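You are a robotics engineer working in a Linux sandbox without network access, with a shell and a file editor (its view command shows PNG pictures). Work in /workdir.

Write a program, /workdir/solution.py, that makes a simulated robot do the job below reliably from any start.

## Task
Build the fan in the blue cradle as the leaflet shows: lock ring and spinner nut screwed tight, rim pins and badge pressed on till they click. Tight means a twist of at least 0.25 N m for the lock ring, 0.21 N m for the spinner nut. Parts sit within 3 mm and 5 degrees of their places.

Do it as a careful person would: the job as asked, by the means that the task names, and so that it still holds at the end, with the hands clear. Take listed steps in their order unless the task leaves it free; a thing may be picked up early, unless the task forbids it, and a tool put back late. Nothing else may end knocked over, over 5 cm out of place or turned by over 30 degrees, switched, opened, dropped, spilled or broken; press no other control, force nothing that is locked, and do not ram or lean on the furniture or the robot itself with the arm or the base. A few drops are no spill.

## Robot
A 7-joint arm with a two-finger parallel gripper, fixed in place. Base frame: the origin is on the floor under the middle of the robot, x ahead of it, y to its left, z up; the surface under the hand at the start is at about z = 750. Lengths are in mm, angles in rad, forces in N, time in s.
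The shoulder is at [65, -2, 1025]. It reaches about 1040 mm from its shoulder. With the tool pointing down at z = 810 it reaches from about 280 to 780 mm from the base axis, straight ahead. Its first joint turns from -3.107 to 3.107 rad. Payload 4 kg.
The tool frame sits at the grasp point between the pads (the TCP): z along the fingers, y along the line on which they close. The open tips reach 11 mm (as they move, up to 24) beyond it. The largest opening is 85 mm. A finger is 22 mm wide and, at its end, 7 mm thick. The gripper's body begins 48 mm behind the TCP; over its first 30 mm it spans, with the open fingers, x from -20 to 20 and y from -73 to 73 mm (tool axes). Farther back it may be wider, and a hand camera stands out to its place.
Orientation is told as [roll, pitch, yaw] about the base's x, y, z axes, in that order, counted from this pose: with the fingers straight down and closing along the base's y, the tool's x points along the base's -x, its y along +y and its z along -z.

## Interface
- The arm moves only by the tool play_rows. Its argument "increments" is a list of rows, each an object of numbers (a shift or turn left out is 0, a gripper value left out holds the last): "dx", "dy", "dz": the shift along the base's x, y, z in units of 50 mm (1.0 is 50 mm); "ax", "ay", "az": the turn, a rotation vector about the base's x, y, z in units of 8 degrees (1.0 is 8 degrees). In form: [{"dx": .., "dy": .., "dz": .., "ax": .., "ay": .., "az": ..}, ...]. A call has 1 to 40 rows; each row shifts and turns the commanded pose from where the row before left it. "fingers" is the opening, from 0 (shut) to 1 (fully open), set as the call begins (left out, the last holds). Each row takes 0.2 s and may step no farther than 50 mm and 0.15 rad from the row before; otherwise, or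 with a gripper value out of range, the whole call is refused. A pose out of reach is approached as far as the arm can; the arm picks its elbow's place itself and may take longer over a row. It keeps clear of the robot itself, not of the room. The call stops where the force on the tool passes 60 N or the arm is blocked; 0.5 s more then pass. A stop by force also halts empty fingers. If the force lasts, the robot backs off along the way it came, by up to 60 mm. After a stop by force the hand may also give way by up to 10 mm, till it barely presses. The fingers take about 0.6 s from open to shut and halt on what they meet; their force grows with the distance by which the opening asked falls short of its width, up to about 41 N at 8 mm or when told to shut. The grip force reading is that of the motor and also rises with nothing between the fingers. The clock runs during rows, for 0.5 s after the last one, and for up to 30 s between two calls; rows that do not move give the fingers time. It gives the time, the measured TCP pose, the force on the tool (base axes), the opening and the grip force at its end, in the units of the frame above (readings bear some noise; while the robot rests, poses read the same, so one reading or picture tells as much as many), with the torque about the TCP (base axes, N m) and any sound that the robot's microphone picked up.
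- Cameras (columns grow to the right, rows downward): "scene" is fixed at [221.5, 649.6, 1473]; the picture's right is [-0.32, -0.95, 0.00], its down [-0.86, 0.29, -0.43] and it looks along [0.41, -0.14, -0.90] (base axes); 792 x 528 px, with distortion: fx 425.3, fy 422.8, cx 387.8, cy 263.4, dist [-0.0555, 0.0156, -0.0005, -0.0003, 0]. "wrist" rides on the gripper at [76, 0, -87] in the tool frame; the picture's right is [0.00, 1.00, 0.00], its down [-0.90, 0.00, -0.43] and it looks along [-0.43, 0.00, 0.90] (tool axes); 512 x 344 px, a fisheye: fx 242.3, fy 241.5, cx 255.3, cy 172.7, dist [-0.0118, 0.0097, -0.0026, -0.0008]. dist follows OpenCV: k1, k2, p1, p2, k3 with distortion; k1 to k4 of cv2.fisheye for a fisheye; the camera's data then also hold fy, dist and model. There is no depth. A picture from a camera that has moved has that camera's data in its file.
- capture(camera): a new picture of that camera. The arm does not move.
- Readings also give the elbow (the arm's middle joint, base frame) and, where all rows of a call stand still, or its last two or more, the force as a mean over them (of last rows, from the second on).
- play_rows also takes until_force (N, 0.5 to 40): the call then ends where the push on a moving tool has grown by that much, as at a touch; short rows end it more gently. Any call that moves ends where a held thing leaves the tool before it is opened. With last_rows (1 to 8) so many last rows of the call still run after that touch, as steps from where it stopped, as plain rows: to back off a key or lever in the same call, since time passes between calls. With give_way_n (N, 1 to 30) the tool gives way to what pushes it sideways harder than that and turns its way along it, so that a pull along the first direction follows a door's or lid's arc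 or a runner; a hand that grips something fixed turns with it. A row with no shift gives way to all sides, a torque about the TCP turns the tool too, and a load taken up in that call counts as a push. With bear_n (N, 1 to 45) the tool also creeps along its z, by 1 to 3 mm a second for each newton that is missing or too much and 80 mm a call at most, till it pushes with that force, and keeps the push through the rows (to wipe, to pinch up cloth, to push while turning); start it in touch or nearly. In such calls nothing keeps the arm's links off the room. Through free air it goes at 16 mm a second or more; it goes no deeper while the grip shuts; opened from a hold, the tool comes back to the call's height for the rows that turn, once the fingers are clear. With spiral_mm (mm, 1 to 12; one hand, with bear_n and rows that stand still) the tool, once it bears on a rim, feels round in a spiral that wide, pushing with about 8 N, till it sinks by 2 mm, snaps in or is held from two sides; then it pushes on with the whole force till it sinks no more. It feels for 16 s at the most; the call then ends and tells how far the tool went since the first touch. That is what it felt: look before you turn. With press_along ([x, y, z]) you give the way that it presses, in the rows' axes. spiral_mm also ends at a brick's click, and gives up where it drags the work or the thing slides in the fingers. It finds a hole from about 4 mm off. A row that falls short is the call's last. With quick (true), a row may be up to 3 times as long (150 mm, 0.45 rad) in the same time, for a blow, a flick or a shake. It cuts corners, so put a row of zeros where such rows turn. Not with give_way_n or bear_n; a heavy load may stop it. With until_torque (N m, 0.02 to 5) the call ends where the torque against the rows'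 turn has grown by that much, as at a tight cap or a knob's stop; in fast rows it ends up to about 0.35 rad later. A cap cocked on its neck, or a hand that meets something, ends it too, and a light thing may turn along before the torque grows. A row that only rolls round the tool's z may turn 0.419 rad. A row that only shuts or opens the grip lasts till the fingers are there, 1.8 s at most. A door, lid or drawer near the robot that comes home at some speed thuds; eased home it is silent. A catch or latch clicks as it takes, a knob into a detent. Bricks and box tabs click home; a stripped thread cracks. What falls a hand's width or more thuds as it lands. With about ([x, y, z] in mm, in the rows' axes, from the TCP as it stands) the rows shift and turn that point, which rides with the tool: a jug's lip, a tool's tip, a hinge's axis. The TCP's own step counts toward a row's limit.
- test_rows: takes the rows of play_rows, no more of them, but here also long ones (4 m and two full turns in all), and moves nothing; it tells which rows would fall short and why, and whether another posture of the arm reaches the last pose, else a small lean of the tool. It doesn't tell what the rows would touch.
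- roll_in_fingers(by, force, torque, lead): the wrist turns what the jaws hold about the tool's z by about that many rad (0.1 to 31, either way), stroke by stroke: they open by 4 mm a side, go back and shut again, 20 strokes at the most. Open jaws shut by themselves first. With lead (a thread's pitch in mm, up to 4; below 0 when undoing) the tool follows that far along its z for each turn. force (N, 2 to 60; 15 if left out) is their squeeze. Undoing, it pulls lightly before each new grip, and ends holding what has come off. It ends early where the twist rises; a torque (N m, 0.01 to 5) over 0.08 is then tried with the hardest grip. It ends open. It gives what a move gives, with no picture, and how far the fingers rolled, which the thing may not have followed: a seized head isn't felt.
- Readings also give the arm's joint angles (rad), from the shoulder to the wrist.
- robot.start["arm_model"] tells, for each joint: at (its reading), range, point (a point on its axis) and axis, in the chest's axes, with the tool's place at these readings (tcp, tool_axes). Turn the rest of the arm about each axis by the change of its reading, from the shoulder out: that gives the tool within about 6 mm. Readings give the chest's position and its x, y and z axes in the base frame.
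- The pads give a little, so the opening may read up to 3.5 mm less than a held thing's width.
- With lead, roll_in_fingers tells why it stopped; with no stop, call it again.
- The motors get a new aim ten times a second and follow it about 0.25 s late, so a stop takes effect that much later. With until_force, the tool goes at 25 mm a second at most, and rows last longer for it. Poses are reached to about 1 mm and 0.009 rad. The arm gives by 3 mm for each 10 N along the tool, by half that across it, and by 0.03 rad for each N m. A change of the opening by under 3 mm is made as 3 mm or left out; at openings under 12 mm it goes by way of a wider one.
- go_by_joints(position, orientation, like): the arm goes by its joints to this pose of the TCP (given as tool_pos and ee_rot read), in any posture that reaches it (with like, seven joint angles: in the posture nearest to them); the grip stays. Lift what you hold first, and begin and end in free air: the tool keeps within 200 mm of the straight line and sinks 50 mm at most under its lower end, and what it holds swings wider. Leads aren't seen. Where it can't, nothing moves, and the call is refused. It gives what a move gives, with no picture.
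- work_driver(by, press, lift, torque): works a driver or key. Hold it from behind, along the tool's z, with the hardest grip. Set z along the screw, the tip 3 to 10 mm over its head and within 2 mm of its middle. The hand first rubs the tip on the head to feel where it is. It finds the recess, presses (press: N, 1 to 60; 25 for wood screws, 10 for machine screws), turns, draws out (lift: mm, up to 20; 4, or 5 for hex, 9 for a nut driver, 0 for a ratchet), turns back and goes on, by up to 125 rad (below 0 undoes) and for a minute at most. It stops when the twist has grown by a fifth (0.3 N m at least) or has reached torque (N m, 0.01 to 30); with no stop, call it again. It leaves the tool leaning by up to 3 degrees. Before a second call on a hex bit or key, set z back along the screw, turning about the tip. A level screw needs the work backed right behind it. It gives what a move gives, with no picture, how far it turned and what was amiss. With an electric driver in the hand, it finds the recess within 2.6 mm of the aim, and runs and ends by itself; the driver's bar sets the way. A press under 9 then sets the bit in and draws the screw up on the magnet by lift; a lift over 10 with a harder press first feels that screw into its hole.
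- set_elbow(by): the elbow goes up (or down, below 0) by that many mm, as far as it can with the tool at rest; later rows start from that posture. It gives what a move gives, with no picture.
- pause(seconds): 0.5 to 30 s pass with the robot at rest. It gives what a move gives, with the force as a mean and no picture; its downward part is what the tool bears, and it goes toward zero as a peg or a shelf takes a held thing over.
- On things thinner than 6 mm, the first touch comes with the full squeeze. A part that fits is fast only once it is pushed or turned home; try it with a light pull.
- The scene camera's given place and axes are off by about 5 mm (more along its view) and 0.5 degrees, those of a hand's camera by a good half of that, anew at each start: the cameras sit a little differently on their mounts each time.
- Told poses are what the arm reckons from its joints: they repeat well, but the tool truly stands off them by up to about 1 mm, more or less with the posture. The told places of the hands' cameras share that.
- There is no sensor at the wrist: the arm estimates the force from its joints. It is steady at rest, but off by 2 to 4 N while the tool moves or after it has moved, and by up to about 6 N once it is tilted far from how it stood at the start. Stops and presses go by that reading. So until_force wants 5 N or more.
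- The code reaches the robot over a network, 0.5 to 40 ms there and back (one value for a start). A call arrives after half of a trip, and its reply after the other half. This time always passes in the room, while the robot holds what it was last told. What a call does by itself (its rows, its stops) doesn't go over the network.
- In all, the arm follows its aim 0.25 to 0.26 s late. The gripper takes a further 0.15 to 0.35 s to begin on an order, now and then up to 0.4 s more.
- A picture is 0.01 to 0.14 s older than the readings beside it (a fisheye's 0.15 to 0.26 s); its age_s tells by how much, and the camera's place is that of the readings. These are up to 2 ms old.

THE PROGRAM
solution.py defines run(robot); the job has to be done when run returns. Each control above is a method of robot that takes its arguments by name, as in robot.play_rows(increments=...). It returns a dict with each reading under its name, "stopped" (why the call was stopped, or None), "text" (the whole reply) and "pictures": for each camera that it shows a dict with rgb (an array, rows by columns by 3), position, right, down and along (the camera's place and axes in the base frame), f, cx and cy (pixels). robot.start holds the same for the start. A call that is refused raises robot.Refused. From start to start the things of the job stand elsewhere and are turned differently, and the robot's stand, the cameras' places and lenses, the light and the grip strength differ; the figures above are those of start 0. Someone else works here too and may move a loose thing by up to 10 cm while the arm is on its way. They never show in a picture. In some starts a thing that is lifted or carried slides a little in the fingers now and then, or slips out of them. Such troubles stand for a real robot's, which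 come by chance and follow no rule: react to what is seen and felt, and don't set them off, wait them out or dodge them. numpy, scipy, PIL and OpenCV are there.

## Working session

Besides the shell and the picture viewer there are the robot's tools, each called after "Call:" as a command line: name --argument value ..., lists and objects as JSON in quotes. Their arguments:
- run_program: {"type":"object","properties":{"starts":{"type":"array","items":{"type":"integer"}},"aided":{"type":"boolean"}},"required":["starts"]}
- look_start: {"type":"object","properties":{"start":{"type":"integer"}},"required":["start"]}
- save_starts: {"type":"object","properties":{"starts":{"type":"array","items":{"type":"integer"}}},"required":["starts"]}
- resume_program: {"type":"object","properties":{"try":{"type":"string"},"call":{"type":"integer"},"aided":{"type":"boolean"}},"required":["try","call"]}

Start 0 reads:
time: 0.0
tool_pos: [199.3, 414.5, 1028.2]
ee_rot: [0.0, 0.0, 0.0]
force: [0.0, 0.0, 0.0]
wrist_torque: [0.0, 0.0, 0.0]
width: 85.1
grip_force: 0.1
joint angles: [1.225, 0.326, -0.024, 1.52, 0.009, 1.295, 1.89]
elbow: [111.0, 125.0, 1423.1]
chest position: [0.1, -0.0, 1025.0]
chest axes: [[1.0, 0.0004, 0.0], [-0.0004, 1.0, 0.0], [0.0, 0.0, 1.0]]
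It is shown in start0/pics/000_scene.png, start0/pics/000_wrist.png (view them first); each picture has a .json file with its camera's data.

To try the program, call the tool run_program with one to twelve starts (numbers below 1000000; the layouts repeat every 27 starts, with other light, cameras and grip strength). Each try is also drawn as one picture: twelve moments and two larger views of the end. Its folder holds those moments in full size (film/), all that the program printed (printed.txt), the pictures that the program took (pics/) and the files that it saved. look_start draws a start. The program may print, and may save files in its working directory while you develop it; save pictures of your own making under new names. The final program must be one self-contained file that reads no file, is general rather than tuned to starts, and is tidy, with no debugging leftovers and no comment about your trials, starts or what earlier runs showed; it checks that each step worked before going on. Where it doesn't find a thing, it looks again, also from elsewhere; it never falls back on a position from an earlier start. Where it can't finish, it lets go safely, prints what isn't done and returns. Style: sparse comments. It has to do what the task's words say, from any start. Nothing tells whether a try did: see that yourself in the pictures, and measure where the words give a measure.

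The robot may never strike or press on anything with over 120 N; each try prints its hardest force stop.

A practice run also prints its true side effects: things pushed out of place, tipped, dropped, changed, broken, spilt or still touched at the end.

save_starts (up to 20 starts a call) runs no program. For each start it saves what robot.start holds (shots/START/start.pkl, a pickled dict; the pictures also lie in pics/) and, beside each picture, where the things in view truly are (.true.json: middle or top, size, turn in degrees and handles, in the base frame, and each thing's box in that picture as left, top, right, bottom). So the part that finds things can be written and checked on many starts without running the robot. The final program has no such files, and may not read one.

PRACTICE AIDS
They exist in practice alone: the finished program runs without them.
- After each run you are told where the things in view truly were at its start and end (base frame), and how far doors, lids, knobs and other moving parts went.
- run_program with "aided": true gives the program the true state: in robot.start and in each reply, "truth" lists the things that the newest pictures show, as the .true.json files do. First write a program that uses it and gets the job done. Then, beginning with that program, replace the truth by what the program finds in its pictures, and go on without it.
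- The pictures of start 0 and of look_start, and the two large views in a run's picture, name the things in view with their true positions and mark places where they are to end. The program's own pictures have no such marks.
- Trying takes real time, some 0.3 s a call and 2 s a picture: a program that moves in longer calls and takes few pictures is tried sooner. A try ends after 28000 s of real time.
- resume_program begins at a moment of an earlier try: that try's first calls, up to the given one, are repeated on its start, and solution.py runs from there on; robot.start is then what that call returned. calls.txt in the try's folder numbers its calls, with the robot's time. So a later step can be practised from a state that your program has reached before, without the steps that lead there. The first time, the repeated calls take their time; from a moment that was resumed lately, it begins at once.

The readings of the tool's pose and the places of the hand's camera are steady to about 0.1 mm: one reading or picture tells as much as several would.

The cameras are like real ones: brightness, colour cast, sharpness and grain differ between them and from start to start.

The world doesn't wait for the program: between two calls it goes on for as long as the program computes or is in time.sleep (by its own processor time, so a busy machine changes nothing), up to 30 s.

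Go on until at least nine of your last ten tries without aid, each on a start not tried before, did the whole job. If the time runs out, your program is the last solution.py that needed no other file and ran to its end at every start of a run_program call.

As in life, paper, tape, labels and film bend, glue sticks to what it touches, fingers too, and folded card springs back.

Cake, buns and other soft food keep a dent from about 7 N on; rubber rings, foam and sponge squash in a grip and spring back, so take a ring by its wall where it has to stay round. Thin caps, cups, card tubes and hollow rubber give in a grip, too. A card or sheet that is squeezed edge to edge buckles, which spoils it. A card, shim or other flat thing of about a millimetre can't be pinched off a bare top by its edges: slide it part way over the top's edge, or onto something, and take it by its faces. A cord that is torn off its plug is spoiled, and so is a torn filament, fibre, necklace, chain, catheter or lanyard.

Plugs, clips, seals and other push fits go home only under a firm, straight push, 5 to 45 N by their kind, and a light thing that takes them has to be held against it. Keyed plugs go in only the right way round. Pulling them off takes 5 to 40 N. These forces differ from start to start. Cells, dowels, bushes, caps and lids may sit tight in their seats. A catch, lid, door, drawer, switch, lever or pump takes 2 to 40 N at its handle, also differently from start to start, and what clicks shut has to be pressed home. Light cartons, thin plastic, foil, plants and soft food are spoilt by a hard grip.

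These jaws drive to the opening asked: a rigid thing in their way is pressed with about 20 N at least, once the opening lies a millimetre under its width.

```bash
cd /workdir; ls -laR . | head -50; cat start0/pics/*.json; nproc; free -g; python3 -c "import cv2, scipy, numpy; print(cv2.__version__, scipy.__version__, numpy.__version__)"; pip list 2>/dev/null | head -50
```

```text
.:
total 16
drwxr-xr-x  4 agent agent 4096 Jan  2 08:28 .
drwxr-xr-x 22 root  root  4096 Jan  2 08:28 ..
drwxr-xr-x  2 agent agent 4096 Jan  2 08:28 pics
drwxr-xr-x  3 agent agent 4096 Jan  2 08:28 start0

./pics:
total 8
drwxr-xr-x 2 agent agent 4096 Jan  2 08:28 .
drwxr-xr-x 4 agent agent 4096 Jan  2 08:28 ..

./start0:
total 12
drwxr-xr-x 3 agent agent 4096 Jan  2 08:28 .
drwxr-xr-x 4 agent agent 4096 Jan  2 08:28 ..
drwxr-xr-x 2 agent agent 4096 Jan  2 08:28 pics

./start0/pics:
total 904
drwxr-xr-x 2 agent agent   4096 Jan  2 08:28 .
drwxr-xr-x 3 agent agent   4096 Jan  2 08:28 ..
-rw-r--r-- 1 agent agent    276 Jan  1  1970 000_scene.json
-rw-r--r-- 1 agent agent 659821 Jan  1  1970 000_scene.png
-rw-r--r-- 1 agent agent    269 Jan  1  1970 000_wrist.json
-rw-r--r-- 1 agent agent 242555 Jan  1  1970 000_wrist.png
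{"position": [221.5, 649.6, 1473.0], "right": [-0.3182, -0.948, 0.0], "down": [-0.8569, 0.2876, -0.4278], "along": [0.4055, -0.1361, -0.9039], "f": 425.3, "cx": 387.8, "cy": 263.4, "fy": 422.8, "dist": [-0.0555, 0.0156, -0.0005, -0.0003, 0], "model": "radial", "age_s": 0.043}{"position": [122.3, 413.8, 1114.5], "right": [-0.0006, 1.0, 0.0003], "down": [0.9033, 0.0003, 0.429], "along": [0.429, 0.0005, -0.9033], "f": 242.3, "cx": 255.3, "cy": 172.7, "fy": 241.5, "dist": [-0.0118, 0.0097, -0.0026, -0.0008], "model": "fisheye", "age_s": 0.199}2
               total        used        free      shared  buff/cache   available
Mem:               3           0           3           0           0           3
Swap:              0           0           0
4.12.0 1.16.1 2.3.5
```

View /workdir/start0/pics/000_scene.png

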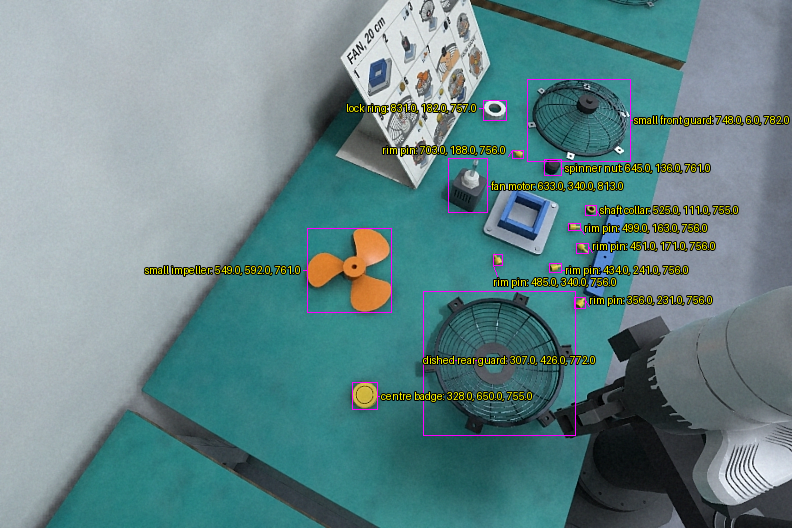

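View /workdir/start0/pics/000_wrist.png

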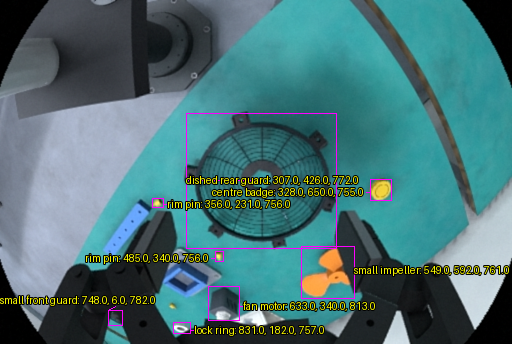

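Call:
save_starts --starts '[0,1,2,3,4,5,6,7,8,9,10,11,12,13,14,15,16,17,18,19]'

```text
shots/0: start.pkl, pics/000_scene.true.json, pics/000_wrist.true.json
shots/1: start.pkl, pics/000_scene.true.json, pics/000_wrist.true.json
shots/2: start.pkl, pics/000_scene.true.json, pics/000_wrist.true.json
shots/3: start.pkl, pics/000_scene.true.json, pics/000_wrist.true.json
shots/4: start.pkl, pics/000_scene.true.json, pics/000_wrist.true.json
shots/5: start.pkl, pics/000_scene.true.json, pics/000_wrist.true.json
shots/6: start.pkl, pics/000_scene.true.json, pics/000_wrist.true.json
shots/7: start.pkl, pics/000_scene.true.json, pics/000_wrist.true.json
shots/8: start.pkl, pics/000_scene.true.json, pics/000_wrist.true.json
shots/9: start.pkl, pics/000_scene.true.json, pics/000_wrist.true.json
shots/10: start.pkl, pics/000_scene.true.json, pics/000_wrist.true.json
shots/11: start.pkl, pics/000_scene.true.json, pics/000_wrist.true.json
shots/12: start.pkl, pics/000_scene.true.json, pics/000_wrist.true.json
shots/13: start.pkl, pics/000_scene.true.json, pics/000_wrist.true.json
shots/14: start.pkl, pics/000_scene.true.json, pics/000_wrist.true.json
shots/15: start.pkl, pics/000_scene.true.json, pics/000_wrist.true.json
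shots/16: start.pkl, pics/000_scene.true.json, pics/000_wrist.true.json
shots/17: start.pkl, pics/000_scene.true.json, pics/000_wrist.true.json
shots/18: start.pkl, pics/000_scene.true.json, pics/000_wrist.true.json
shots/19: start.pkl, pics/000_scene.true.json, pics/000_wrist.true.json
```

Call:
look_start --start 1

```text
time: 0.0
tool_pos: [497.1, 58.8, 1015.0]
ee_rot: [0.0, -0.002, 0.0]
force: [0.0, 0.0, 0.0]
wrist_torque: [0.0, 0.0, 0.0]
width: 85.1
grip_force: 0.1
joint angles: [-0.464, 0.497, -0.929, 1.518, 0.405, 1.328, 2.637]
elbow: [232.0, -95.1, 1396.8]
chest position: [-0.0, 0.1, 1024.6]
chest axes: [[1.0, 0.0004, 0.0], [-0.0004, 1.0, 0.0], [0.0, 0.0, 1.0]]
pictures: runs/002_start1/pics/000_scene.png, runs/002_start1/pics/000_wrist.png
```

View /workdir/runs/002_start1/pics/000_scene.png

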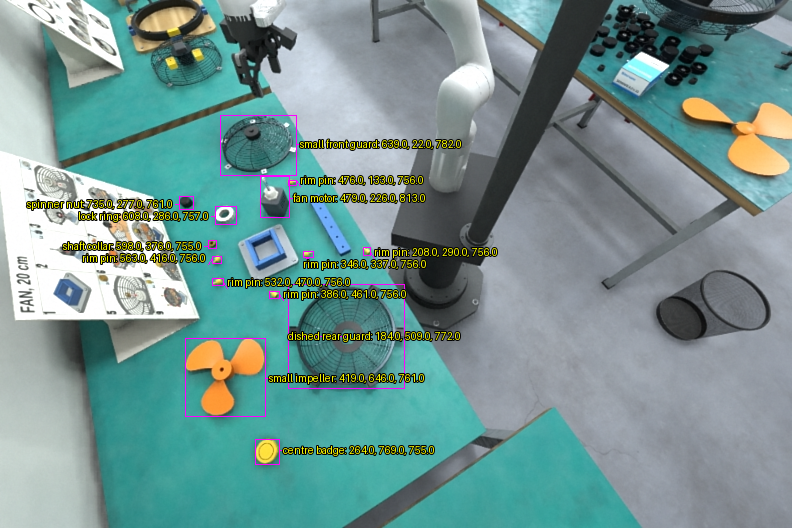

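```bash
mkdir -p /workdir/dev /workdir/view; cd /workdir; cat > dev/mont.py <<'E'
import sys, cv2, numpy as np
def montage(files, out, cols=3, scale=1.0, labels=None):
    ims=[]
    for i,f in enumerate(files):
        im=cv2.imread(f) if isinstance(f,str) else f.copy()
        if scale!=1: im=cv2.resize(im,None,fx=scale,fy=scale,interpolation=cv2.INTER_AREA if scale<1 else cv2.INTER_CUBIC)
        lab=labels[i] if labels else (f[-34:] if isinstance(f,str) else str(i))
        cv2.putText(im,str(lab),(3,14),0,0.45,(0,0,255),1)
        ims.append(im)
    h=max(i.shape[0] for i in ims); w=max(i.shape[1] for i in ims)
    rows=(len(ims)+cols-1)//cols
    M=np.zeros((rows*h,cols*w,3),np.uint8)
    for k,im in enumerate(ims):
        M[k//cols*h:k//cols*h+im.shape[0],k%cols*w:k%cols*w+im.shape[1]]=im
    cv2.imwrite(out,M)
if __name__=='__main__':
    montage(sys.argv[4:],sys.argv[1],int(sys.argv[2]),float(sys.argv[3]))
E
python3 dev/mont.py view/m1.png 3 0.8 shots/{0,1,2,3,4,5,6,7,8}/pics/000_scene.png;python3 dev/mont.py view/m2.png 3 0.8 shots/{9,10,11,12,13,14,15,16,17}/pics/000_scene.png
```

```text
(no output)
```

Call:
save_starts --starts '[20,21,22,23,24,25,26,27,28,29,30,31,32,33,34,35,36,37,38,39]'

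```text
shots/20: start.pkl, pics/000_scene.true.json, pics/000_wrist.true.json
shots/21: start.pkl, pics/000_scene.true.json, pics/000_wrist.true.json
shots/22: start.pkl, pics/000_scene.true.json, pics/000_wrist.true.json
shots/23: start.pkl, pics/000_scene.true.json, pics/000_wrist.true.json
shots/24: start.pkl, pics/000_scene.true.json, pics/000_wrist.true.json
shots/25: start.pkl, pics/000_scene.true.json, pics/000_wrist.true.json
shots/26: start.pkl, pics/000_scene.true.json, pics/000_wrist.true.json
shots/27: start.pkl, pics/000_scene.true.json, pics/000_wrist.true.json
shots/28: start.pkl, pics/000_scene.true.json, pics/000_wrist.true.json
shots/29: start.pkl, pics/000_scene.true.json, pics/000_wrist.true.json
shots/30: start.pkl, pics/000_scene.true.json, pics/000_wrist.true.json
shots/31: start.pkl, pics/000_scene.true.json, pics/000_wrist.true.json
shots/32: start.pkl, pics/000_scene.true.json, pics/000_wrist.true.json
shots/33: start.pkl, pics/000_scene.true.json, pics/000_wrist.true.json
shots/34: start.pkl, pics/000_scene.true.json, pics/000_wrist.true.json
shots/35: start.pkl, pics/000_scene.true.json, pics/000_wrist.true.json
shots/36: start.pkl, pics/000_scene.true.json, pics/000_wrist.true.json
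shots/37: start.pkl, pics/000_scene.true.json, pics/000_wrist.true.json
shots/38: start.pkl, pics/000_scene.true.json, pics/000_wrist.true.json
shots/39: start.pkl, pics/000_scene.true.json, pics/000_wrist.true.json
```

View /workdir/view/m1.png

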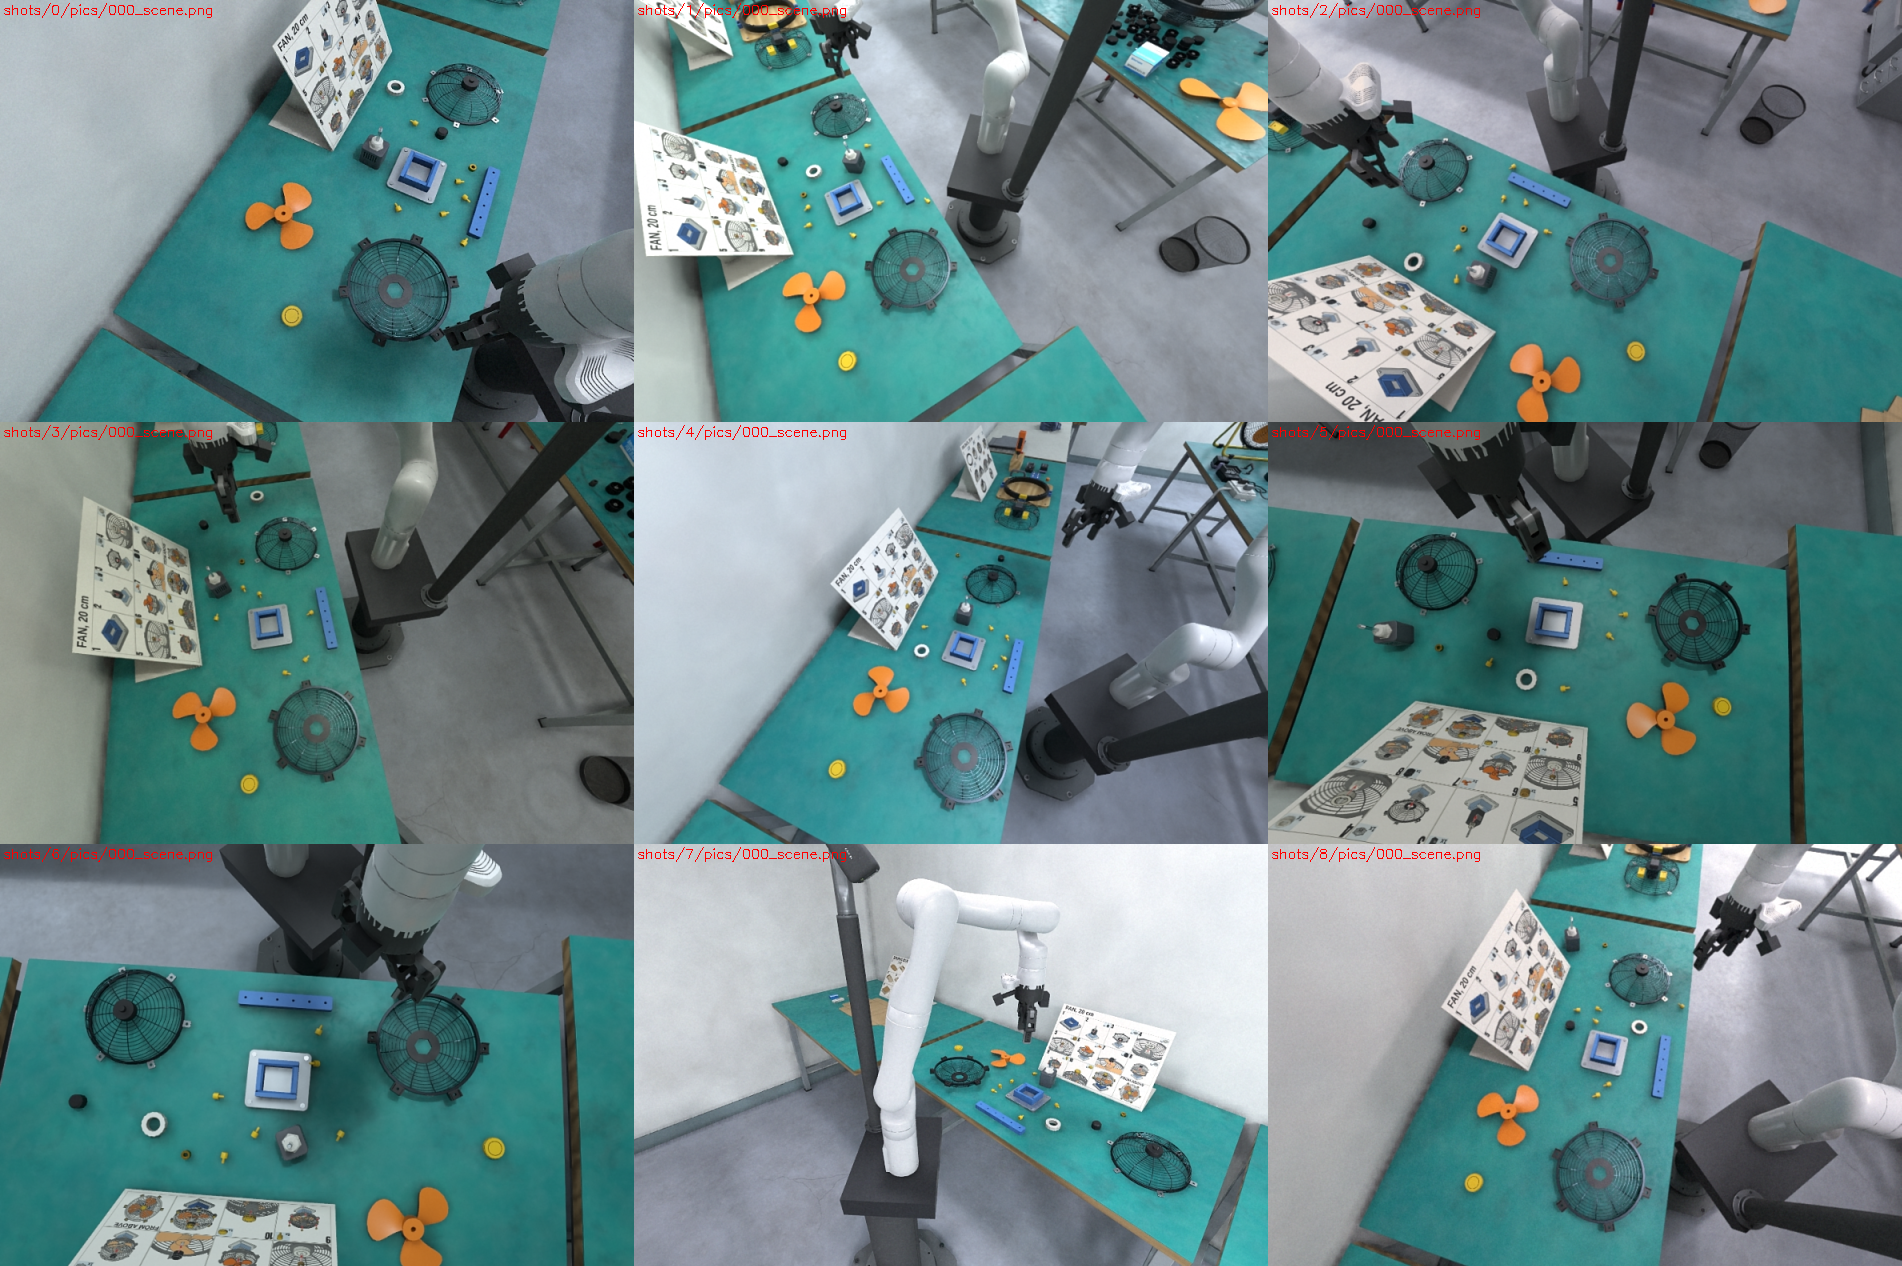

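View /workdir/view/m2.png

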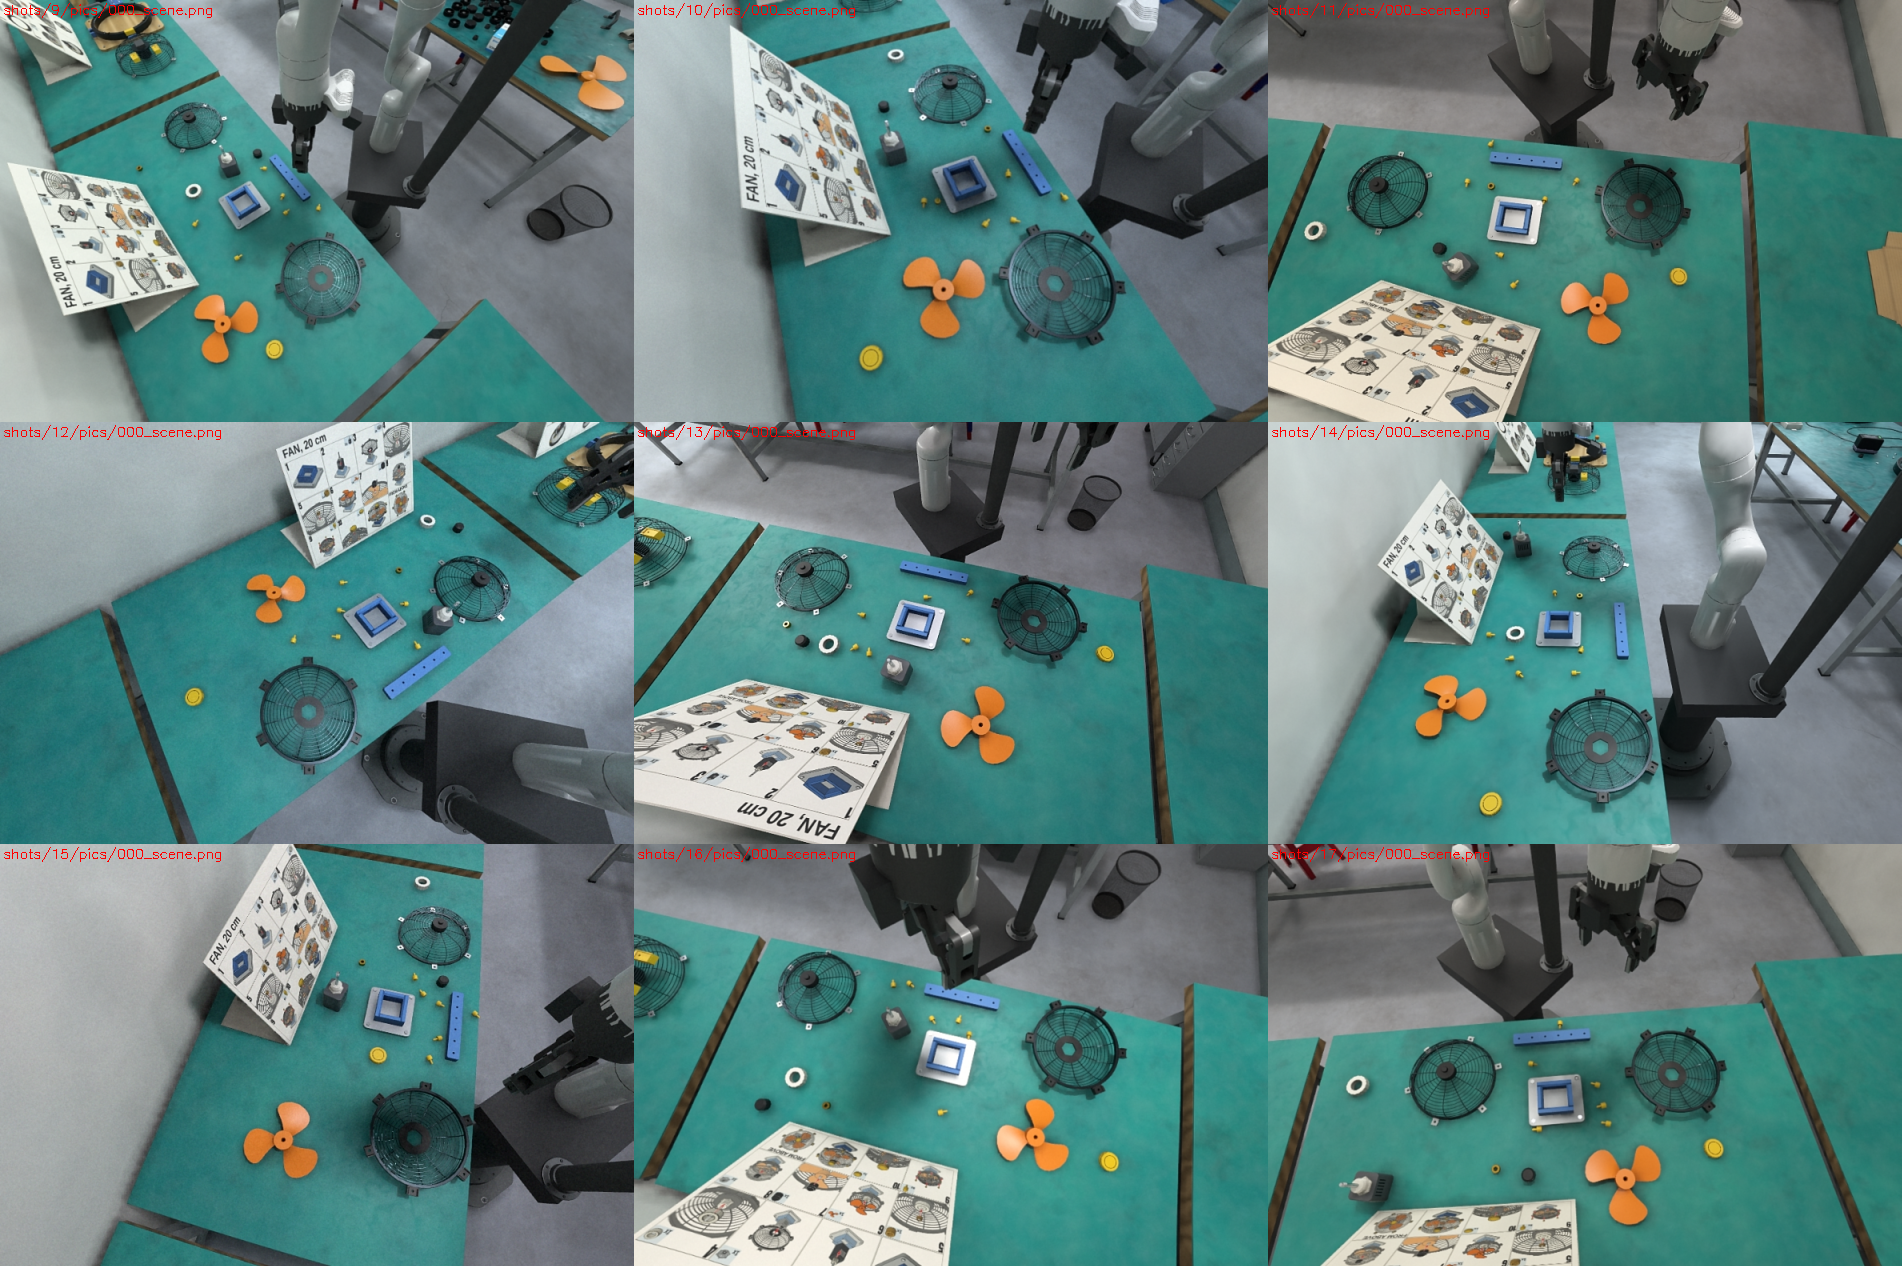

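```bash
cd /workdir; python3 - <<'E'
import json,pickle,numpy as np
for s in range(40):
    d=pickle.load(open(f'shots/{s}/start.pkl','rb'))
    t=json.load(open(f'shots/{s}/pics/000_scene.true.json'))['things']
    short={'fan motor':'M','dished rear guard':'RG','shaft collar':'C','small impeller':'I','small front guard':'FG','lock ring':'L','spinner nut':'N','centre badge':'B','rim pin':'p'}
    print(s, d['tool_pos'], 'ch',d['chest position'][2], 'cam',d['pictures']['scene']['position'], round(d['pictures']['scene']['f']), d['pictures']['scene']['rgb'].shape[:2], round(d['pictures']['wrist']['f']), len(t), 'z',set(x['foot_top_z'][0] for x in t))
    if s<28: print('    ',' '.join(f"{short.get(x['name'],x['name'])}({x['centre'][0]:.0f},{x['centre'][1]:.0f},y{x['yaw']:.0f}{',t%d'%x['tilt'] if x['tilt'] not in (0,90) or (x['tilt']==90)!=(x['name']=='rim pin') else ''})" for x in t))
E
```

```text
0 [199.3, 414.5, 1028.2] ch 1025.0 cam [ 221.5  649.6 1473. ] 425 (528, 792) 242 14 z {750.0}
     M(633,340,y-141) RG(307,426,y-44) C(525,111,y-116) I(549,592,y-59) FG(748,6,y-40) L(831,182,y-7) N(645,136,y-137) B(328,650,y-169) p(485,340,y3) p(451,171,y-159) p(434,241,y-93) p(499,163,y-110) p(356,231,y-62) p(703,188,y32)
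1 [497.1, 58.8, 1015.0] ch 1024.6 cam [  50.4  648.5 1472.6] 323 (528, 792) 242 14 z {750.0}
     M(479,226,y-83) RG(184,509,y-45) C(598,376,y100) I(419,646,y-25) FG(639,22,y125) L(608,286,y-70) N(735,277,y-102) B(264,769,y121) p(386,461,y-16) p(532,470,y42) p(476,133,y-151) p(208,290,y-30) p(346,337,y-140) p(563,416,y68)
2 [460.9, 287.8, 1055.0] ch 1024.7 cam [ 219.6  648.8 1472.9] 336 (528, 792) 242 15 z {750.0}
     M(419,474,y-123) RG(94,535,y-40) C(452,326,y-129) I(337,745,y-77) FG(511,105,y5) L(597,379,y-45) N(713,224,y94) B(112,763,y113) p(479,378,y27) p(229,409,y145) p(326,272,y59) p(277,174,y18) p(493,459,y-100) p(265,301,y-94) leaflet(638,536,y-45)
3 [484.3, 25.0, 1066.6] ch 1024.9 cam [ 399.8  498.8 1472.9] 329 (528, 792) 242 15 z {750.0}
     M(608,35,y24) RG(384,496,y-86) C(534,-56,y74) I(663,418,y-165) FG(380,-103,y-95) L(457,-338,y-27) N(656,-237,y-29) B(569,598,y-90) p(346,169,y23) p(488,81,y102) p(379,306,y-139) p(439,339,y156) p(625,132,y-105) p(536,49,y109) leaflet(789,76,y-85)
4 [425.9, 61.4, 1085.0] ch 1024.8 cam [  51.8  649.2 1472.8] 304 (528, 792) 242 13 z {750.0}
     M(531,333,y136) RG(116,547,y-46) I(381,688,y-28) FG(644,147,y42) L(462,529,y-120) N(769,19,y-70) B(224,860,y122) p(308,338,y113) p(327,292,y19) p(452,266,y-5) p(553,480,y-101) p(388,236,y166) p(304,451,y176)
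5 [354.1, 293.2, 1038.7] ch 1024.8 cam [ 399.6  499.5 1312.7] 288 (528, 792) 242 15 z {750.0}
     M(706,152,y150) RG(97,571,y-49) C(644,238,y-97) I(308,694,y-47) FG(542,59,y-141) L(510,433,y-53) N(513,295,y-132) B(178,768,y12) p(226,448,y-36) p(286,473,y98) p(288,287,y-116) p(208,386,y-80) p(449,506,y150) p(559,345,y-156) leaflet(678,530,y-45)
6 [220.0, 403.9, 1061.6] ch 1024.6 cam [ 399.7  499.5 1472.8] 438 (528, 792) 242 14 z {749.0, 750.0}
     M(466,510,y70) RG(133,540,y-46) C(649,392,y141) I(397,780,y-66) FG(556,89,y71) L(661,301,y68) N(758,160,y65) B(169,787,y56) p(390,564,y18) p(594,446,y39) p(525,342,y135) p(276,371,y-157) p(332,418,y138,t115) p(512,449,y-161)
7 [405.3, 186.0, 1090.4] ch 1024.8 cam [ 219.8 -646.9 1474.5] 395 (528, 792) 242 14 z {750.0}
     M(575,427,y-125) RG(222,464,y-53) C(799,234,y27) I(421,613,y-136) FG(784,21,y138) L(537,175,y-44) N(680,170,y-50) B(215,715,y-43) p(437,210,y40) p(436,436,y59) p(540,492,y20) p(357,361,y-36) p(578,275,y-70) p(384,392,y-78)
8 [460.0, 3.2, 1032.0] ch 1024.8 cam [ 221.3  499.2 1473. ] 331 (528, 792) 242 14 z {750.0}
     M(919,120,y160) RG(204,446,y-142) C(858,13,y-96) I(464,576,y30) FG(661,-2,y-47) L(499,116,y0) N(613,300,y-124) B(339,727,y106) p(500,-55,y15) p(622,188,y-148) p(655,252,y56) p(391,305,y78) p(379,349,y80) p(590,222,y15)
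9 [281.5, 318.6, 1051.7] ch 1024.9 cam [ 220.2  648.5 1473.1] 323 (528, 792) 242 14 z {750.0}
     M(559,202,y-59) RG(214,513,y-34) C(877,245,y-56) I(444,663,y-45) FG(754,36,y89) L(654,305,y-46) N(486,129,y-143) B(303,707,y148) p(344,330,y-124) p(369,282,y81) p(611,410,y-107) p(250,300,y-96) p(453,492,y-136) p(453,184,y4)
10 [385.7, 296.1, 1012.8] ch 1024.7 cam [ 400.6  648.6 1312.5] 336 (528, 792) 242 14 z {750.0}
     M(671,314,y134) RG(219,474,y-45) C(482,142,y-50) I(431,569,y-25) FG(625,62,y-48) L(848,-32,y167) N(775,181,y-118) B(504,742,y141) p(249,266,y-37) p(546,411,y109) p(519,395,y58,t180) p(390,255,y-72) p(338,371,y-172) p(396,402,y-105)
11 [53.6, 456.7, 1018.3] ch 1024.7 cam [ 399.4  649.2 1472.9] 357 (528, 792) 242 14 z {748.0, 750.0}
     M(581,419,y-174) RG(129,568,y-54) C(407,277,y-42) I(386,696,y54) FG(636,112,y-134) L(848,89,y6) N(605,339,y108) B(178,767,y23) p(320,402,y167,t108) p(504,529,y-174) p(221,410,y16) p(454,229,y43) p(494,445,y-58) p(334,168,y-155)
12 [542.4, 35.4, 1007.0] ch 1025.0 cam [  51.3  500.3 1312.9] 288 (528, 792) 242 14 z {750.0}
     M(358,240,y5) RG(72,519,y-47) C(518,341,y-114) I(366,680,y50) FG(500,131,y46) L(741,260,y133) N(732,158,y-36) B(47,794,y117) p(241,594,y-3) p(270,490,y94) p(440,496,y-68) p(348,488,y-93) p(405,321,y101) p(290,281,y36)
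13 [27.8, 375.6, 1088.2] ch 1024.6 cam [ 399.3  648.8 1312.4] 288 (528, 792) 242 14 z {750.0}
     M(437,491,y-50) RG(61,546,y-48) C(643,219,y-8) I(336,683,y-35) FG(534,111,y-44) L(561,335,y72) N(619,290,y77) B(-39,715,y69) p(509,375,y6) p(274,340,y153) p(252,501,y-50) p(168,388,y14) p(479,404,y-114) p(456,296,y-46)
14 [466.1, -225.0, 1057.0] ch 1024.7 cam [ 400.   647.6 1473.6] 435 (528, 792) 242 15 z {750.0}
     M(617,-374,y-163) RG(363,330,y-150) C(416,-146,y25) I(713,228,y-70) FG(372,-339,y164) L(589,14,y85) N(688,-468,y126) B(577,452,y-130) p(559,148,y138) p(420,139,y-175) p(491,-154,y102) p(408,63,y-106) p(656,16,y179) p(593,97,y14) leaflet(790,-163,y-92)
15 [189.5, 324.8, 1096.7] ch 1024.9 cam [ 221.2  649.3 1472.9] 390 (528, 792) 242 14 z {750.0}
     M(583,361,y121) RG(187,400,y-45) C(651,226,y-93) I(325,659,y179) FG(624,-17,y-39) L(823,-133,y52) N(482,73,y46) B(393,355,y-25) p(353,199,y74) p(482,144,y3) p(428,125,y-155) p(536,127,y-31) p(355,63,y-170) p(317,251,y167)
16 [320.8, 329.8, 1075.1] ch 1024.7 cam [ 399.6  499.3 1312.2] 288 (528, 792) 242 14 z {749.0, 750.0}
     M(403,262,y86) RG(58,539,y-41) C(652,348,y-125) I(266,658,y-30) FG(539,45,y-7) L(689,245,y-143) N(789,265,y-101) B(143,806,y-15) p(355,144,y-115) p(415,506,y162) p(318,293,y90) p(316,172,y109) p(261,378,y-133,t111) p(257,325,y-142)
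17 [85.3, 448.5, 1088.6] ch 1024.7 cam [ 398.8  649.  1473.1] 388 (528, 792) 242 14 z {747.0, 750.0}
     M(668,304,y-144) RG(32,646,y-46) C(473,472,y-97) I(305,708,y152) FG(391,234,y147) L(562,65,y-8) N(435,536,y176) B(126,818,y-34) p(350,481,y45) p(237,594,y-63) p(236,361,y119) p(106,337,y41) p(211,560,y-35) p(177,515,y-68)
18 [404.6, 307.8, 1030.4] ch 1024.7 cam [ 221.7 -497.2 1314.9] 417 (528, 792) 242 15 z {750.0}
     M(623,265,y-68) RG(245,362,y73) C(915,-47,y60) I(450,547,y48) FG(612,26,y-41) L(820,-105,y-13) N(611,381,y130) B(162,631,y-71) p(475,147,y-66) p(403,145,y-137) p(424,186,y58) p(562,404,y-64) p(690,284,y-136) p(502,399,y-17) leaflet(800,419,y-45)
19 [284.6, 361.1, 1067.5] ch 1024.7 cam [ 398.9  648.8 1312.7] 308 (528, 792) 242 14 z {750.0}
     M(602,263,y102) RG(-22,625,y-43) C(246,334,y41) I(227,762,y-36) FG(431,170,y-44) L(588,373,y-129) N(433,380,y115) B(48,809,y-45) p(155,405,y128) p(362,387,y52) p(213,238,y-123) p(189,370,y-5) p(334,319,y-39) p(341,537,y2)
20 [131.3, 401.8, 1069.1] ch 1024.7 cam [ 399.9  649.  1472.8] 394 (528, 792) 242 14 z {750.0}
     M(563,432,y-174) RG(171,566,y138) C(485,350,y46) I(397,754,y105) FG(565,184,y-42) L(821,248,y104) N(665,340,y49) B(129,773,y-175) p(360,393,y-38) p(408,341,y-67) p(346,601,y137) p(503,390,y24) p(396,229,y-137) p(333,417,y52)
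21 [507.8, 130.2, 1093.7] ch 1024.8 cam [ 399.4  499.4 1312.2] 288 (528, 792) 242 14 z {748.0, 750.0}
     M(298,346,y19) RG(118,551,y-43) C(904,226,y165) I(387,646,y-51) FG(617,38,y89) L(519,516,y34) N(457,244,y122) B(402,825,y-35) p(562,411,y81) p(469,357,y-46,t121) p(417,215,y-61) p(172,354,y83) p(259,428,y-21) p(453,182,y-54)
22 [459.0, -32.6, 1031.1] ch 1024.7 cam [ 221.9  649.1 1473.3] 375 (528, 792) 242 15 z {750.0}
     M(649,-174,y150) RG(376,536,y178) C(601,-83,y-55) I(687,438,y-177) FG(395,-126,y173) L(584,83,y-18) N(664,150,y138) B(680,585,y111) p(482,356,y-19) p(552,332,y-17) p(493,91,y60) p(362,120,y88) p(351,305,y89) p(551,160,y-158) leaflet(806,74,y-88)
23 [50.8, 372.7, 1077.2] ch 1024.8 cam [ 219.7  648.5 1473. ] 319 (528, 792) 242 14 z {748.0, 750.0}
     M(553,288,y114) RG(144,602,y-47) C(389,341,y-44) I(390,771,y-32) FG(672,134,y37) L(600,493,y-11) N(633,399,y161) B(357,572,y126) p(475,377,y-45) p(274,435,y14) p(436,532,y49,t118) p(431,301,y55) p(459,578,y74) p(412,256,y141)
24 [176.4, 332.1, 1104.4] ch 1024.8 cam [  51.2  648.5 1313.2] 288 (528, 792) 242 14 z {750.0}
     M(536,385,y-138) RG(105,512,y-44) C(540,303,y-123) I(434,683,y109) FG(592,-5,y106) L(449,223,y-40) N(530,207,y133) B(260,599,y12) p(346,478,y-114) p(273,414,y76) p(298,292,y-22) p(492,280,y39) p(421,108,y0) p(584,287,y135)
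25 [462.9, 50.3, 1015.7] ch 1024.8 cam [ 221.  -647.2 1314.1] 427 (528, 792) 242 14 z {750.0}
     M(582,206,y91) RG(289,465,y-53) C(635,155,y-36) I(561,673,y47) FG(766,-19,y86) L(959,150,y-180) N(686,327,y130) B(469,535,y-96) p(533,460,y84) p(441,284,y-130) p(686,261,y-90) p(574,417,y-105) p(565,104,y24) p(432,332,y-143)
26 [472.3, 9.9, 1031.9] ch 1024.7 cam [  51.5  648.4 1312.9] 294 (528, 792) 242 15 z {748.0, 750.0}
     M(544,-32,y-69) RG(340,630,y-90) C(608,9,y-17) I(555,532,y-87) FG(338,-26,y91) L(299,198,y-92) N(515,146,y-98) B(547,683,y-133) p(417,270,y-91,t117) p(519,404,y-130) p(284,417,y110) p(404,464,y-57) p(235,478,y67) p(404,196,y-151) leaflet(762,251,y-88)
27 [370.9, 271.7, 1017.6] ch 1024.8 cam [ 222.2  649.4 1313.6] 288 (528, 792) 242 14 z {750.0}
     M(633,340,y-141) RG(308,426,y-44) C(525,110,y-116) I(549,592,y-59) FG(748,6,y-40) L(831,182,y-7) N(645,136,y-137) B(329,650,y-169) p(485,340,y3) p(451,171,y-159) p(434,240,y-93) p(499,163,y-110) p(356,231,y-62) p(703,188,y32)
28 [481.7, 119.5, 1039.9] ch 1024.8 cam [  51.6  499.5 1472.6] 368 (528, 792) 242 14 z {750.0}
29 [505.5, 20.6, 1060.8] ch 1024.7 cam [ 219.8  648.8 1312.8] 288 (528, 792) 242 14 z {750.0}
30 [538.1, -72.9, 1004.4] ch 1024.7 cam [ 221.1  498.8 1473.1] 369 (528, 792) 242 15 z {750.0}
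31 [480.0, 254.8, 1059.6] ch 1024.8 cam [  51.3  501.  1312.6] 288 (528, 792) 242 15 z {750.0}
32 [51.3, 372.9, 1107.5] ch 1024.7 cam [  50.1  648.7 1312.9] 288 (528, 792) 242 14 z {750.0}
33 [352.2, 295.4, 1019.9] ch 1024.9 cam [ 399.8  649.  1312.8] 288 (528, 792) 242 14 z {749.0, 750.0}
34 [379.7, 260.0, 1014.5] ch 1024.9 cam [ 399.   648.7 1473.1] 332 (528, 792) 242 14 z {750.0}
35 [476.7, -131.9, 1035.3] ch 1024.8 cam [ 400.9  648.8 1473. ] 306 (528, 792) 242 14 z {750.0}
36 [456.1, 60.4, 1039.6] ch 1024.8 cam [  53.9  648.2 1470.4] 371 (528, 792) 242 14 z {750.0}
37 [410.7, 123.5, 1009.0] ch 1024.8 cam [ 221.5  649.1 1472.6] 330 (528, 792) 242 14 z {750.0}
38 [330.5, 320.0, 1064.4] ch 1024.8 cam [ 399.2  499.6 1312.8] 317 (528, 792) 242 14 z {748.0, 750.0}
39 [481.3, 252.2, 1044.0] ch 1024.9 cam [ 220.2  648.9 1472.9] 339 (528, 792) 242 15 z {750.0}
```

```bash
cd /workdir; cat > dev/base.py <<'E'
import numpy as np, cv2, pickle, os, json
from scipy.spatial.transform import Rotation as Rot
R0=np.diag([-1.,1.,-1.])
def rpy2R(r): return Rot.from_euler('xyz',r).as_matrix()@R0
def R2rpy(R): return Rot.from_matrix(R@R0).as_euler('xyz')
def rz(a): return Rot.from_euler('z',a).as_matrix()
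def ry(a): return Rot.from_euler('y',a).as_matrix()
def rx(a): return Rot.from_euler('x',a).as_matrix()
def down(yaw,pitch=0): return rz(yaw)@ry(pitch)@R0
CAM=np.array([76.,0,-87])
class Arm:
    def __init__(s,robot):
        s.r=robot; s.take(robot.start); s.n=0
    def take(s,d):
        s.d=d
        if 'tool_pos' in d:
            s.p=np.array(d['tool_pos'],float); s.R=rpy2R(d['ee_rot'])
        return d
    def rows(s,p,R,step=50,turn=0.145):
        dp=np.array(p,float)-s.p; rv=Rot.from_matrix(R@s.R.T).as_rotvec()
        n=int(max(1,np.ceil(np.linalg.norm(dp)/(step*0.999)),np.ceil(np.linalg.norm(rv)/turn)))
        a=dp/n/50; b=rv/n/np.radians(8)
        return [dict(dx=a[0],dy=a[1],dz=a[2],ax=b[0],ay=b[1],az=b[2])]*n
    def go(s,p,R=None,step=50,**k):
        R=s.R if R is None else R
        rows=s.rows(p,R,step)
        while rows:
            d=s.take(s.r.play_rows(increments=rows[:40],**k)); rows=rows[40:]
            if d['stopped']: print('STOP',d['stopped']); break
        print('go',np.round(p,1),'->',s.p,'err',np.round(s.p-p,1),'rot',np.round(Rot.from_matrix(R@s.R.T).magnitude(),4),'F',d['force'],'w',d['width'],'t',d['time'],'pics',list(d.get('pictures',{})))
        return d
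    def shot(s,cam='wrist'):
        d=s.r.capture(camera=cam); s.n+=1
        return d
E
cat > solution.py <<'E'
import sys,os
sys.path.insert(0,'/workdir/dev')
print(os.getcwd(), os.listdir('.'))
from base import *
def run(robot):
    a=Arm(robot)
    print(robot.start.get('truth'))
    print([m for m in dir(robot) if not m.startswith('_')])
    R=down(np.radians(5),np.radians(-45))
    for z in (1080,1000,930):
      for y in (-40,40,120,200):
        c=np.array([640+(z-930)*0.3,y-10,z])
        p=c-R@CAM
        p[0]-=50
        d=a.go(p,R)
        d=a.shot()
    print(d['text'])
    print(d.keys())
E
```

```text
(no output)
```

```bash
cd /workdir; python3 -c "
import json
for t in json.load(open('shots/3/pics/000_scene.true.json'))['things']:
    if t['name']=='leaflet': print(t)
import sys; sys.path.insert(0,'dev')
from base import *
R=down(np.radians(5),np.radians(-45)); print(R, R@CAM, R@[-.43,0,.9])
"
```

```text
{'name': 'leaflet', 'centre': [789.0, 76.0, 883.0], 'size': [420.0, 193.0, 265.0], 'yaw': -85.0, 'tilt': 0, 'foot_top_z': [750.0, 1015.0], 'box': [90, 90, 254, 327]}
[[-0.70441603 -0.08715574  0.70441603]
 [-0.06162842  0.9961947   0.06162842]
 [-0.70710678  0.         -0.70710678]] [-114.8198123   -10.04543192    7.77817459] [ 0.93687332  0.08196579 -0.33234019]
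```

```bash
cd /workdir; sed -i 's/(1080,1000,930)/(1090,1020,960)/' solution.py
```

```text
(no output)
```

Call:
run_program --starts '[3]' --aided true

```text
start 3: the program ran to its end; ended at 18 s after 24 calls; force stops 0; side effects: none; picture: runs/004_start3/film.png
truly, at the start (base frame, mm): fan motor middle [608.0, 35.0, 813.0], turned 24.0 degrees; dished rear guard middle [384.0, 496.0, 772.0], turned -86.0 degrees; shaft collar middle [534.0, -56.0, 755.0], turned 74.0 degrees; small impeller middle [663.0, 418.0, 761.0], turned -165.0 degrees; small front guard middle [380.0, -103.0, 782.0], turned -95.0 degrees; lock ring middle [457.0, -338.0, 757.0], turned -27.0 degrees; spinner nut middle [656.0, -237.0, 761.0], turned -29.0 degrees; centre badge middle [569.0, 598.0, 755.0], turned -90.0 degrees; rim pin middle [346.0, 169.0, 756.0], turned 23.0 degrees; rim pin middle [488.0, 81.0, 756.0], turned 102.0 degrees; rim pin middle [379.0, 306.0, 756.0], turned -139.0 degrees; rim pin middle [439.0, 339.0, 756.0], turned 156.0 degrees; rim pin middle [625.0, 132.0, 756.0], turned -105.0 degrees; rim pin middle [536.0, 49.0, 756.0], turned 109.0 degrees; leaflet middle [789.0, 76.0, 883.0], turned -85.0 degrees
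truly, at the end (base frame, mm): fan motor middle [608.0, 35.0, 813.0], turned 24.0 degrees; dished rear guard middle [384.0, 496.0, 772.0], turned -86.0 degrees; shaft collar middle [534.0, -56.0, 755.0], turned 74.0 degrees; small impeller middle [663.0, 418.0, 761.0], turned -165.0 degrees; small front guard middle [380.0, -103.0, 782.0], turned -95.0 degrees; lock ring middle [457.0, -338.0, 757.0], turned -27.0 degrees; centre badge middle [569.0, 598.0, 755.0], turned -90.0 degrees; rim pin middle [346.0, 169.0, 756.0], turned 23.0 degrees; rim pin middle [488.0, 81.0, 756.0], turned 102.0 degrees; rim pin middle [379.0, 306.0, 756.0], turned -139.0 degrees; rim pin middle [439.0, 339.0, 756.0], turned 156.0 degrees; rim pin middle [625.0, 132.0, 756.0], turned -105.0 degrees; rim pin middle [536.0, 49.0, 756.0], turned 109.0 degrees; leaflet middle [789.0, 76.0, 883.0], turned -85.0 degrees
0, 756.0], 'size': [13.0, 13.0, 22.0], 'yaw': 23.0, 'tilt': 90, 'foot_top_z': [750.0, 763.0]}, {'name': 'rim pin', 'centre': [488.0, 81.0, 756.0], 'size': [13.0, 13.0, 22.0], 'yaw': 102.0, 'tilt': 90, 'foot_top_z': [750.0, 763.0]}, {'name': 'rim pin', 'centre': [379.0, 306.0, 756.0], 'size': [13.0, 13.0, 22.0], 'yaw': -139.0, 'tilt': 90, 'foot_top_z': [750.0, 763.0]}, {'name': 'rim pin', 'centre': [439.0, 339.0, 756.0], 'size': [13.0, 13.0, 22.0], 'yaw': 156.0, 'tilt': 90, 'foot_top_z': [750.0, 763.0]}, {'name': 'rim pin', 'centre': [625.0, 132.0, 756.0], 'size': [13.0, 13.0, 22.0], 'yaw': -105.0, 'tilt': 90, 'foot_top_z': [750.0, 763.0]}, {'name': 'rim pin', 'centre': [536.0, 49.0, 756.0], 'size': [13.0, 13.0, 22.0], 'yaw': 109.0, 'tilt': 90, 'foot_top_z': [750.0, 763.0]}, {'name': 'leaflet', 'centre': [789.0, 76.0, 883.0], 'size': [420.0, 193.0, 265.0], 'yaw': -85.0, 'tilt':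 0, 'foot_top_z': [750.0, 1015.0]}]
['Refused', 'start']
go [ 752.8  -40.  1082.2] -> [ 753.1  -38.8 1082.1] err [ 0.3  1.2 -0.1] rot 0.0061 F [-0.3, -1.6, -0.1] w 85.2 t 1.8 pics []
go [ 752.8   40.  1082.2] -> [ 752.9   38.8 1082.9] err [ 0.1 -1.2  0.7] rot 0.0062 F [-0.5, -1.5, -0.7] w 85.2 t 2.8 pics []
go [ 752.8  120.  1082.2] -> [ 753.1  120.5 1082.1] err [ 0.3  0.5 -0.1] rot 0.0046 F [-0.7, -2.7, 0.0] w 85.2 t 3.8 pics []
go [ 752.8  200.  1082.2] -> [ 753.   199.8 1081.5] err [ 0.2 -0.2 -0.7] rot 0.0038 F [0.9, -2.1, -1.0] w 85.2 t 4.8 pics []
go [ 731.8  -40.  1012.2] -> [ 732.   -40.5 1013.6] err [ 0.2 -0.5  1.4] rot 0.0051 F [0.0, -2.5, -0.9] w 85.2 t 6.9 pics []
go [ 731.8   40.  1012.2] -> [ 732.2   38.9 1010.6] err [ 0.4 -1.1 -1.6] rot 0.008 F [-0.7, -2.7, -0.1] w 85.2 t 8.6 pics []
go [ 731.8  120.  1012.2] -> [ 731.   121.  1013.5] err [-0.8  1.   1.3] rot 0.0053 F [-1.5, -1.7, 0.5] w 85.2 t 10.4 pics []
go [ 731.8  200.  1012.2] -> [ 731.8  200.3 1013.1] err [-0.   0.3  0.9] rot 0.0015 F [-0.3, -1.9, -1.9] w 85.2 t 12.2 pics []
go [713.8 -40.  952.2] -> [713.1 -41.5 951.1] err [-0.7 -1.5 -1.1] rot 0.0092 F [0.3, -0.3, -1.2] w 85.2 t 13.9 pics []
go [713.8  40.  952.2] -> [714.7  40.7 951.2] err [ 0.9  0.7 -1. ] rot 0.0072 F [-1.5, -1.8, 0.6] w 85.2 t 15.7 pics []
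go [713.8 120.  952.2] -> [713.7 121.7 951.8] err [-0.1  1.7 -0.4] rot 0.0068 F [-0.9, -0.8, -1.4] w 85.2 t 16.8 pics []
go [713.8 200.  952.2] -> [714.2 199.4 952.8] err [ 0.4 -0.6  0.6] rot 0.0028 F [-0.4, -0.9, -1.0] w 85.2 t 17.9 pics []
taken
dict_keys(['stopped', 'text', 'taken', 'truth', 'pictures'])
```

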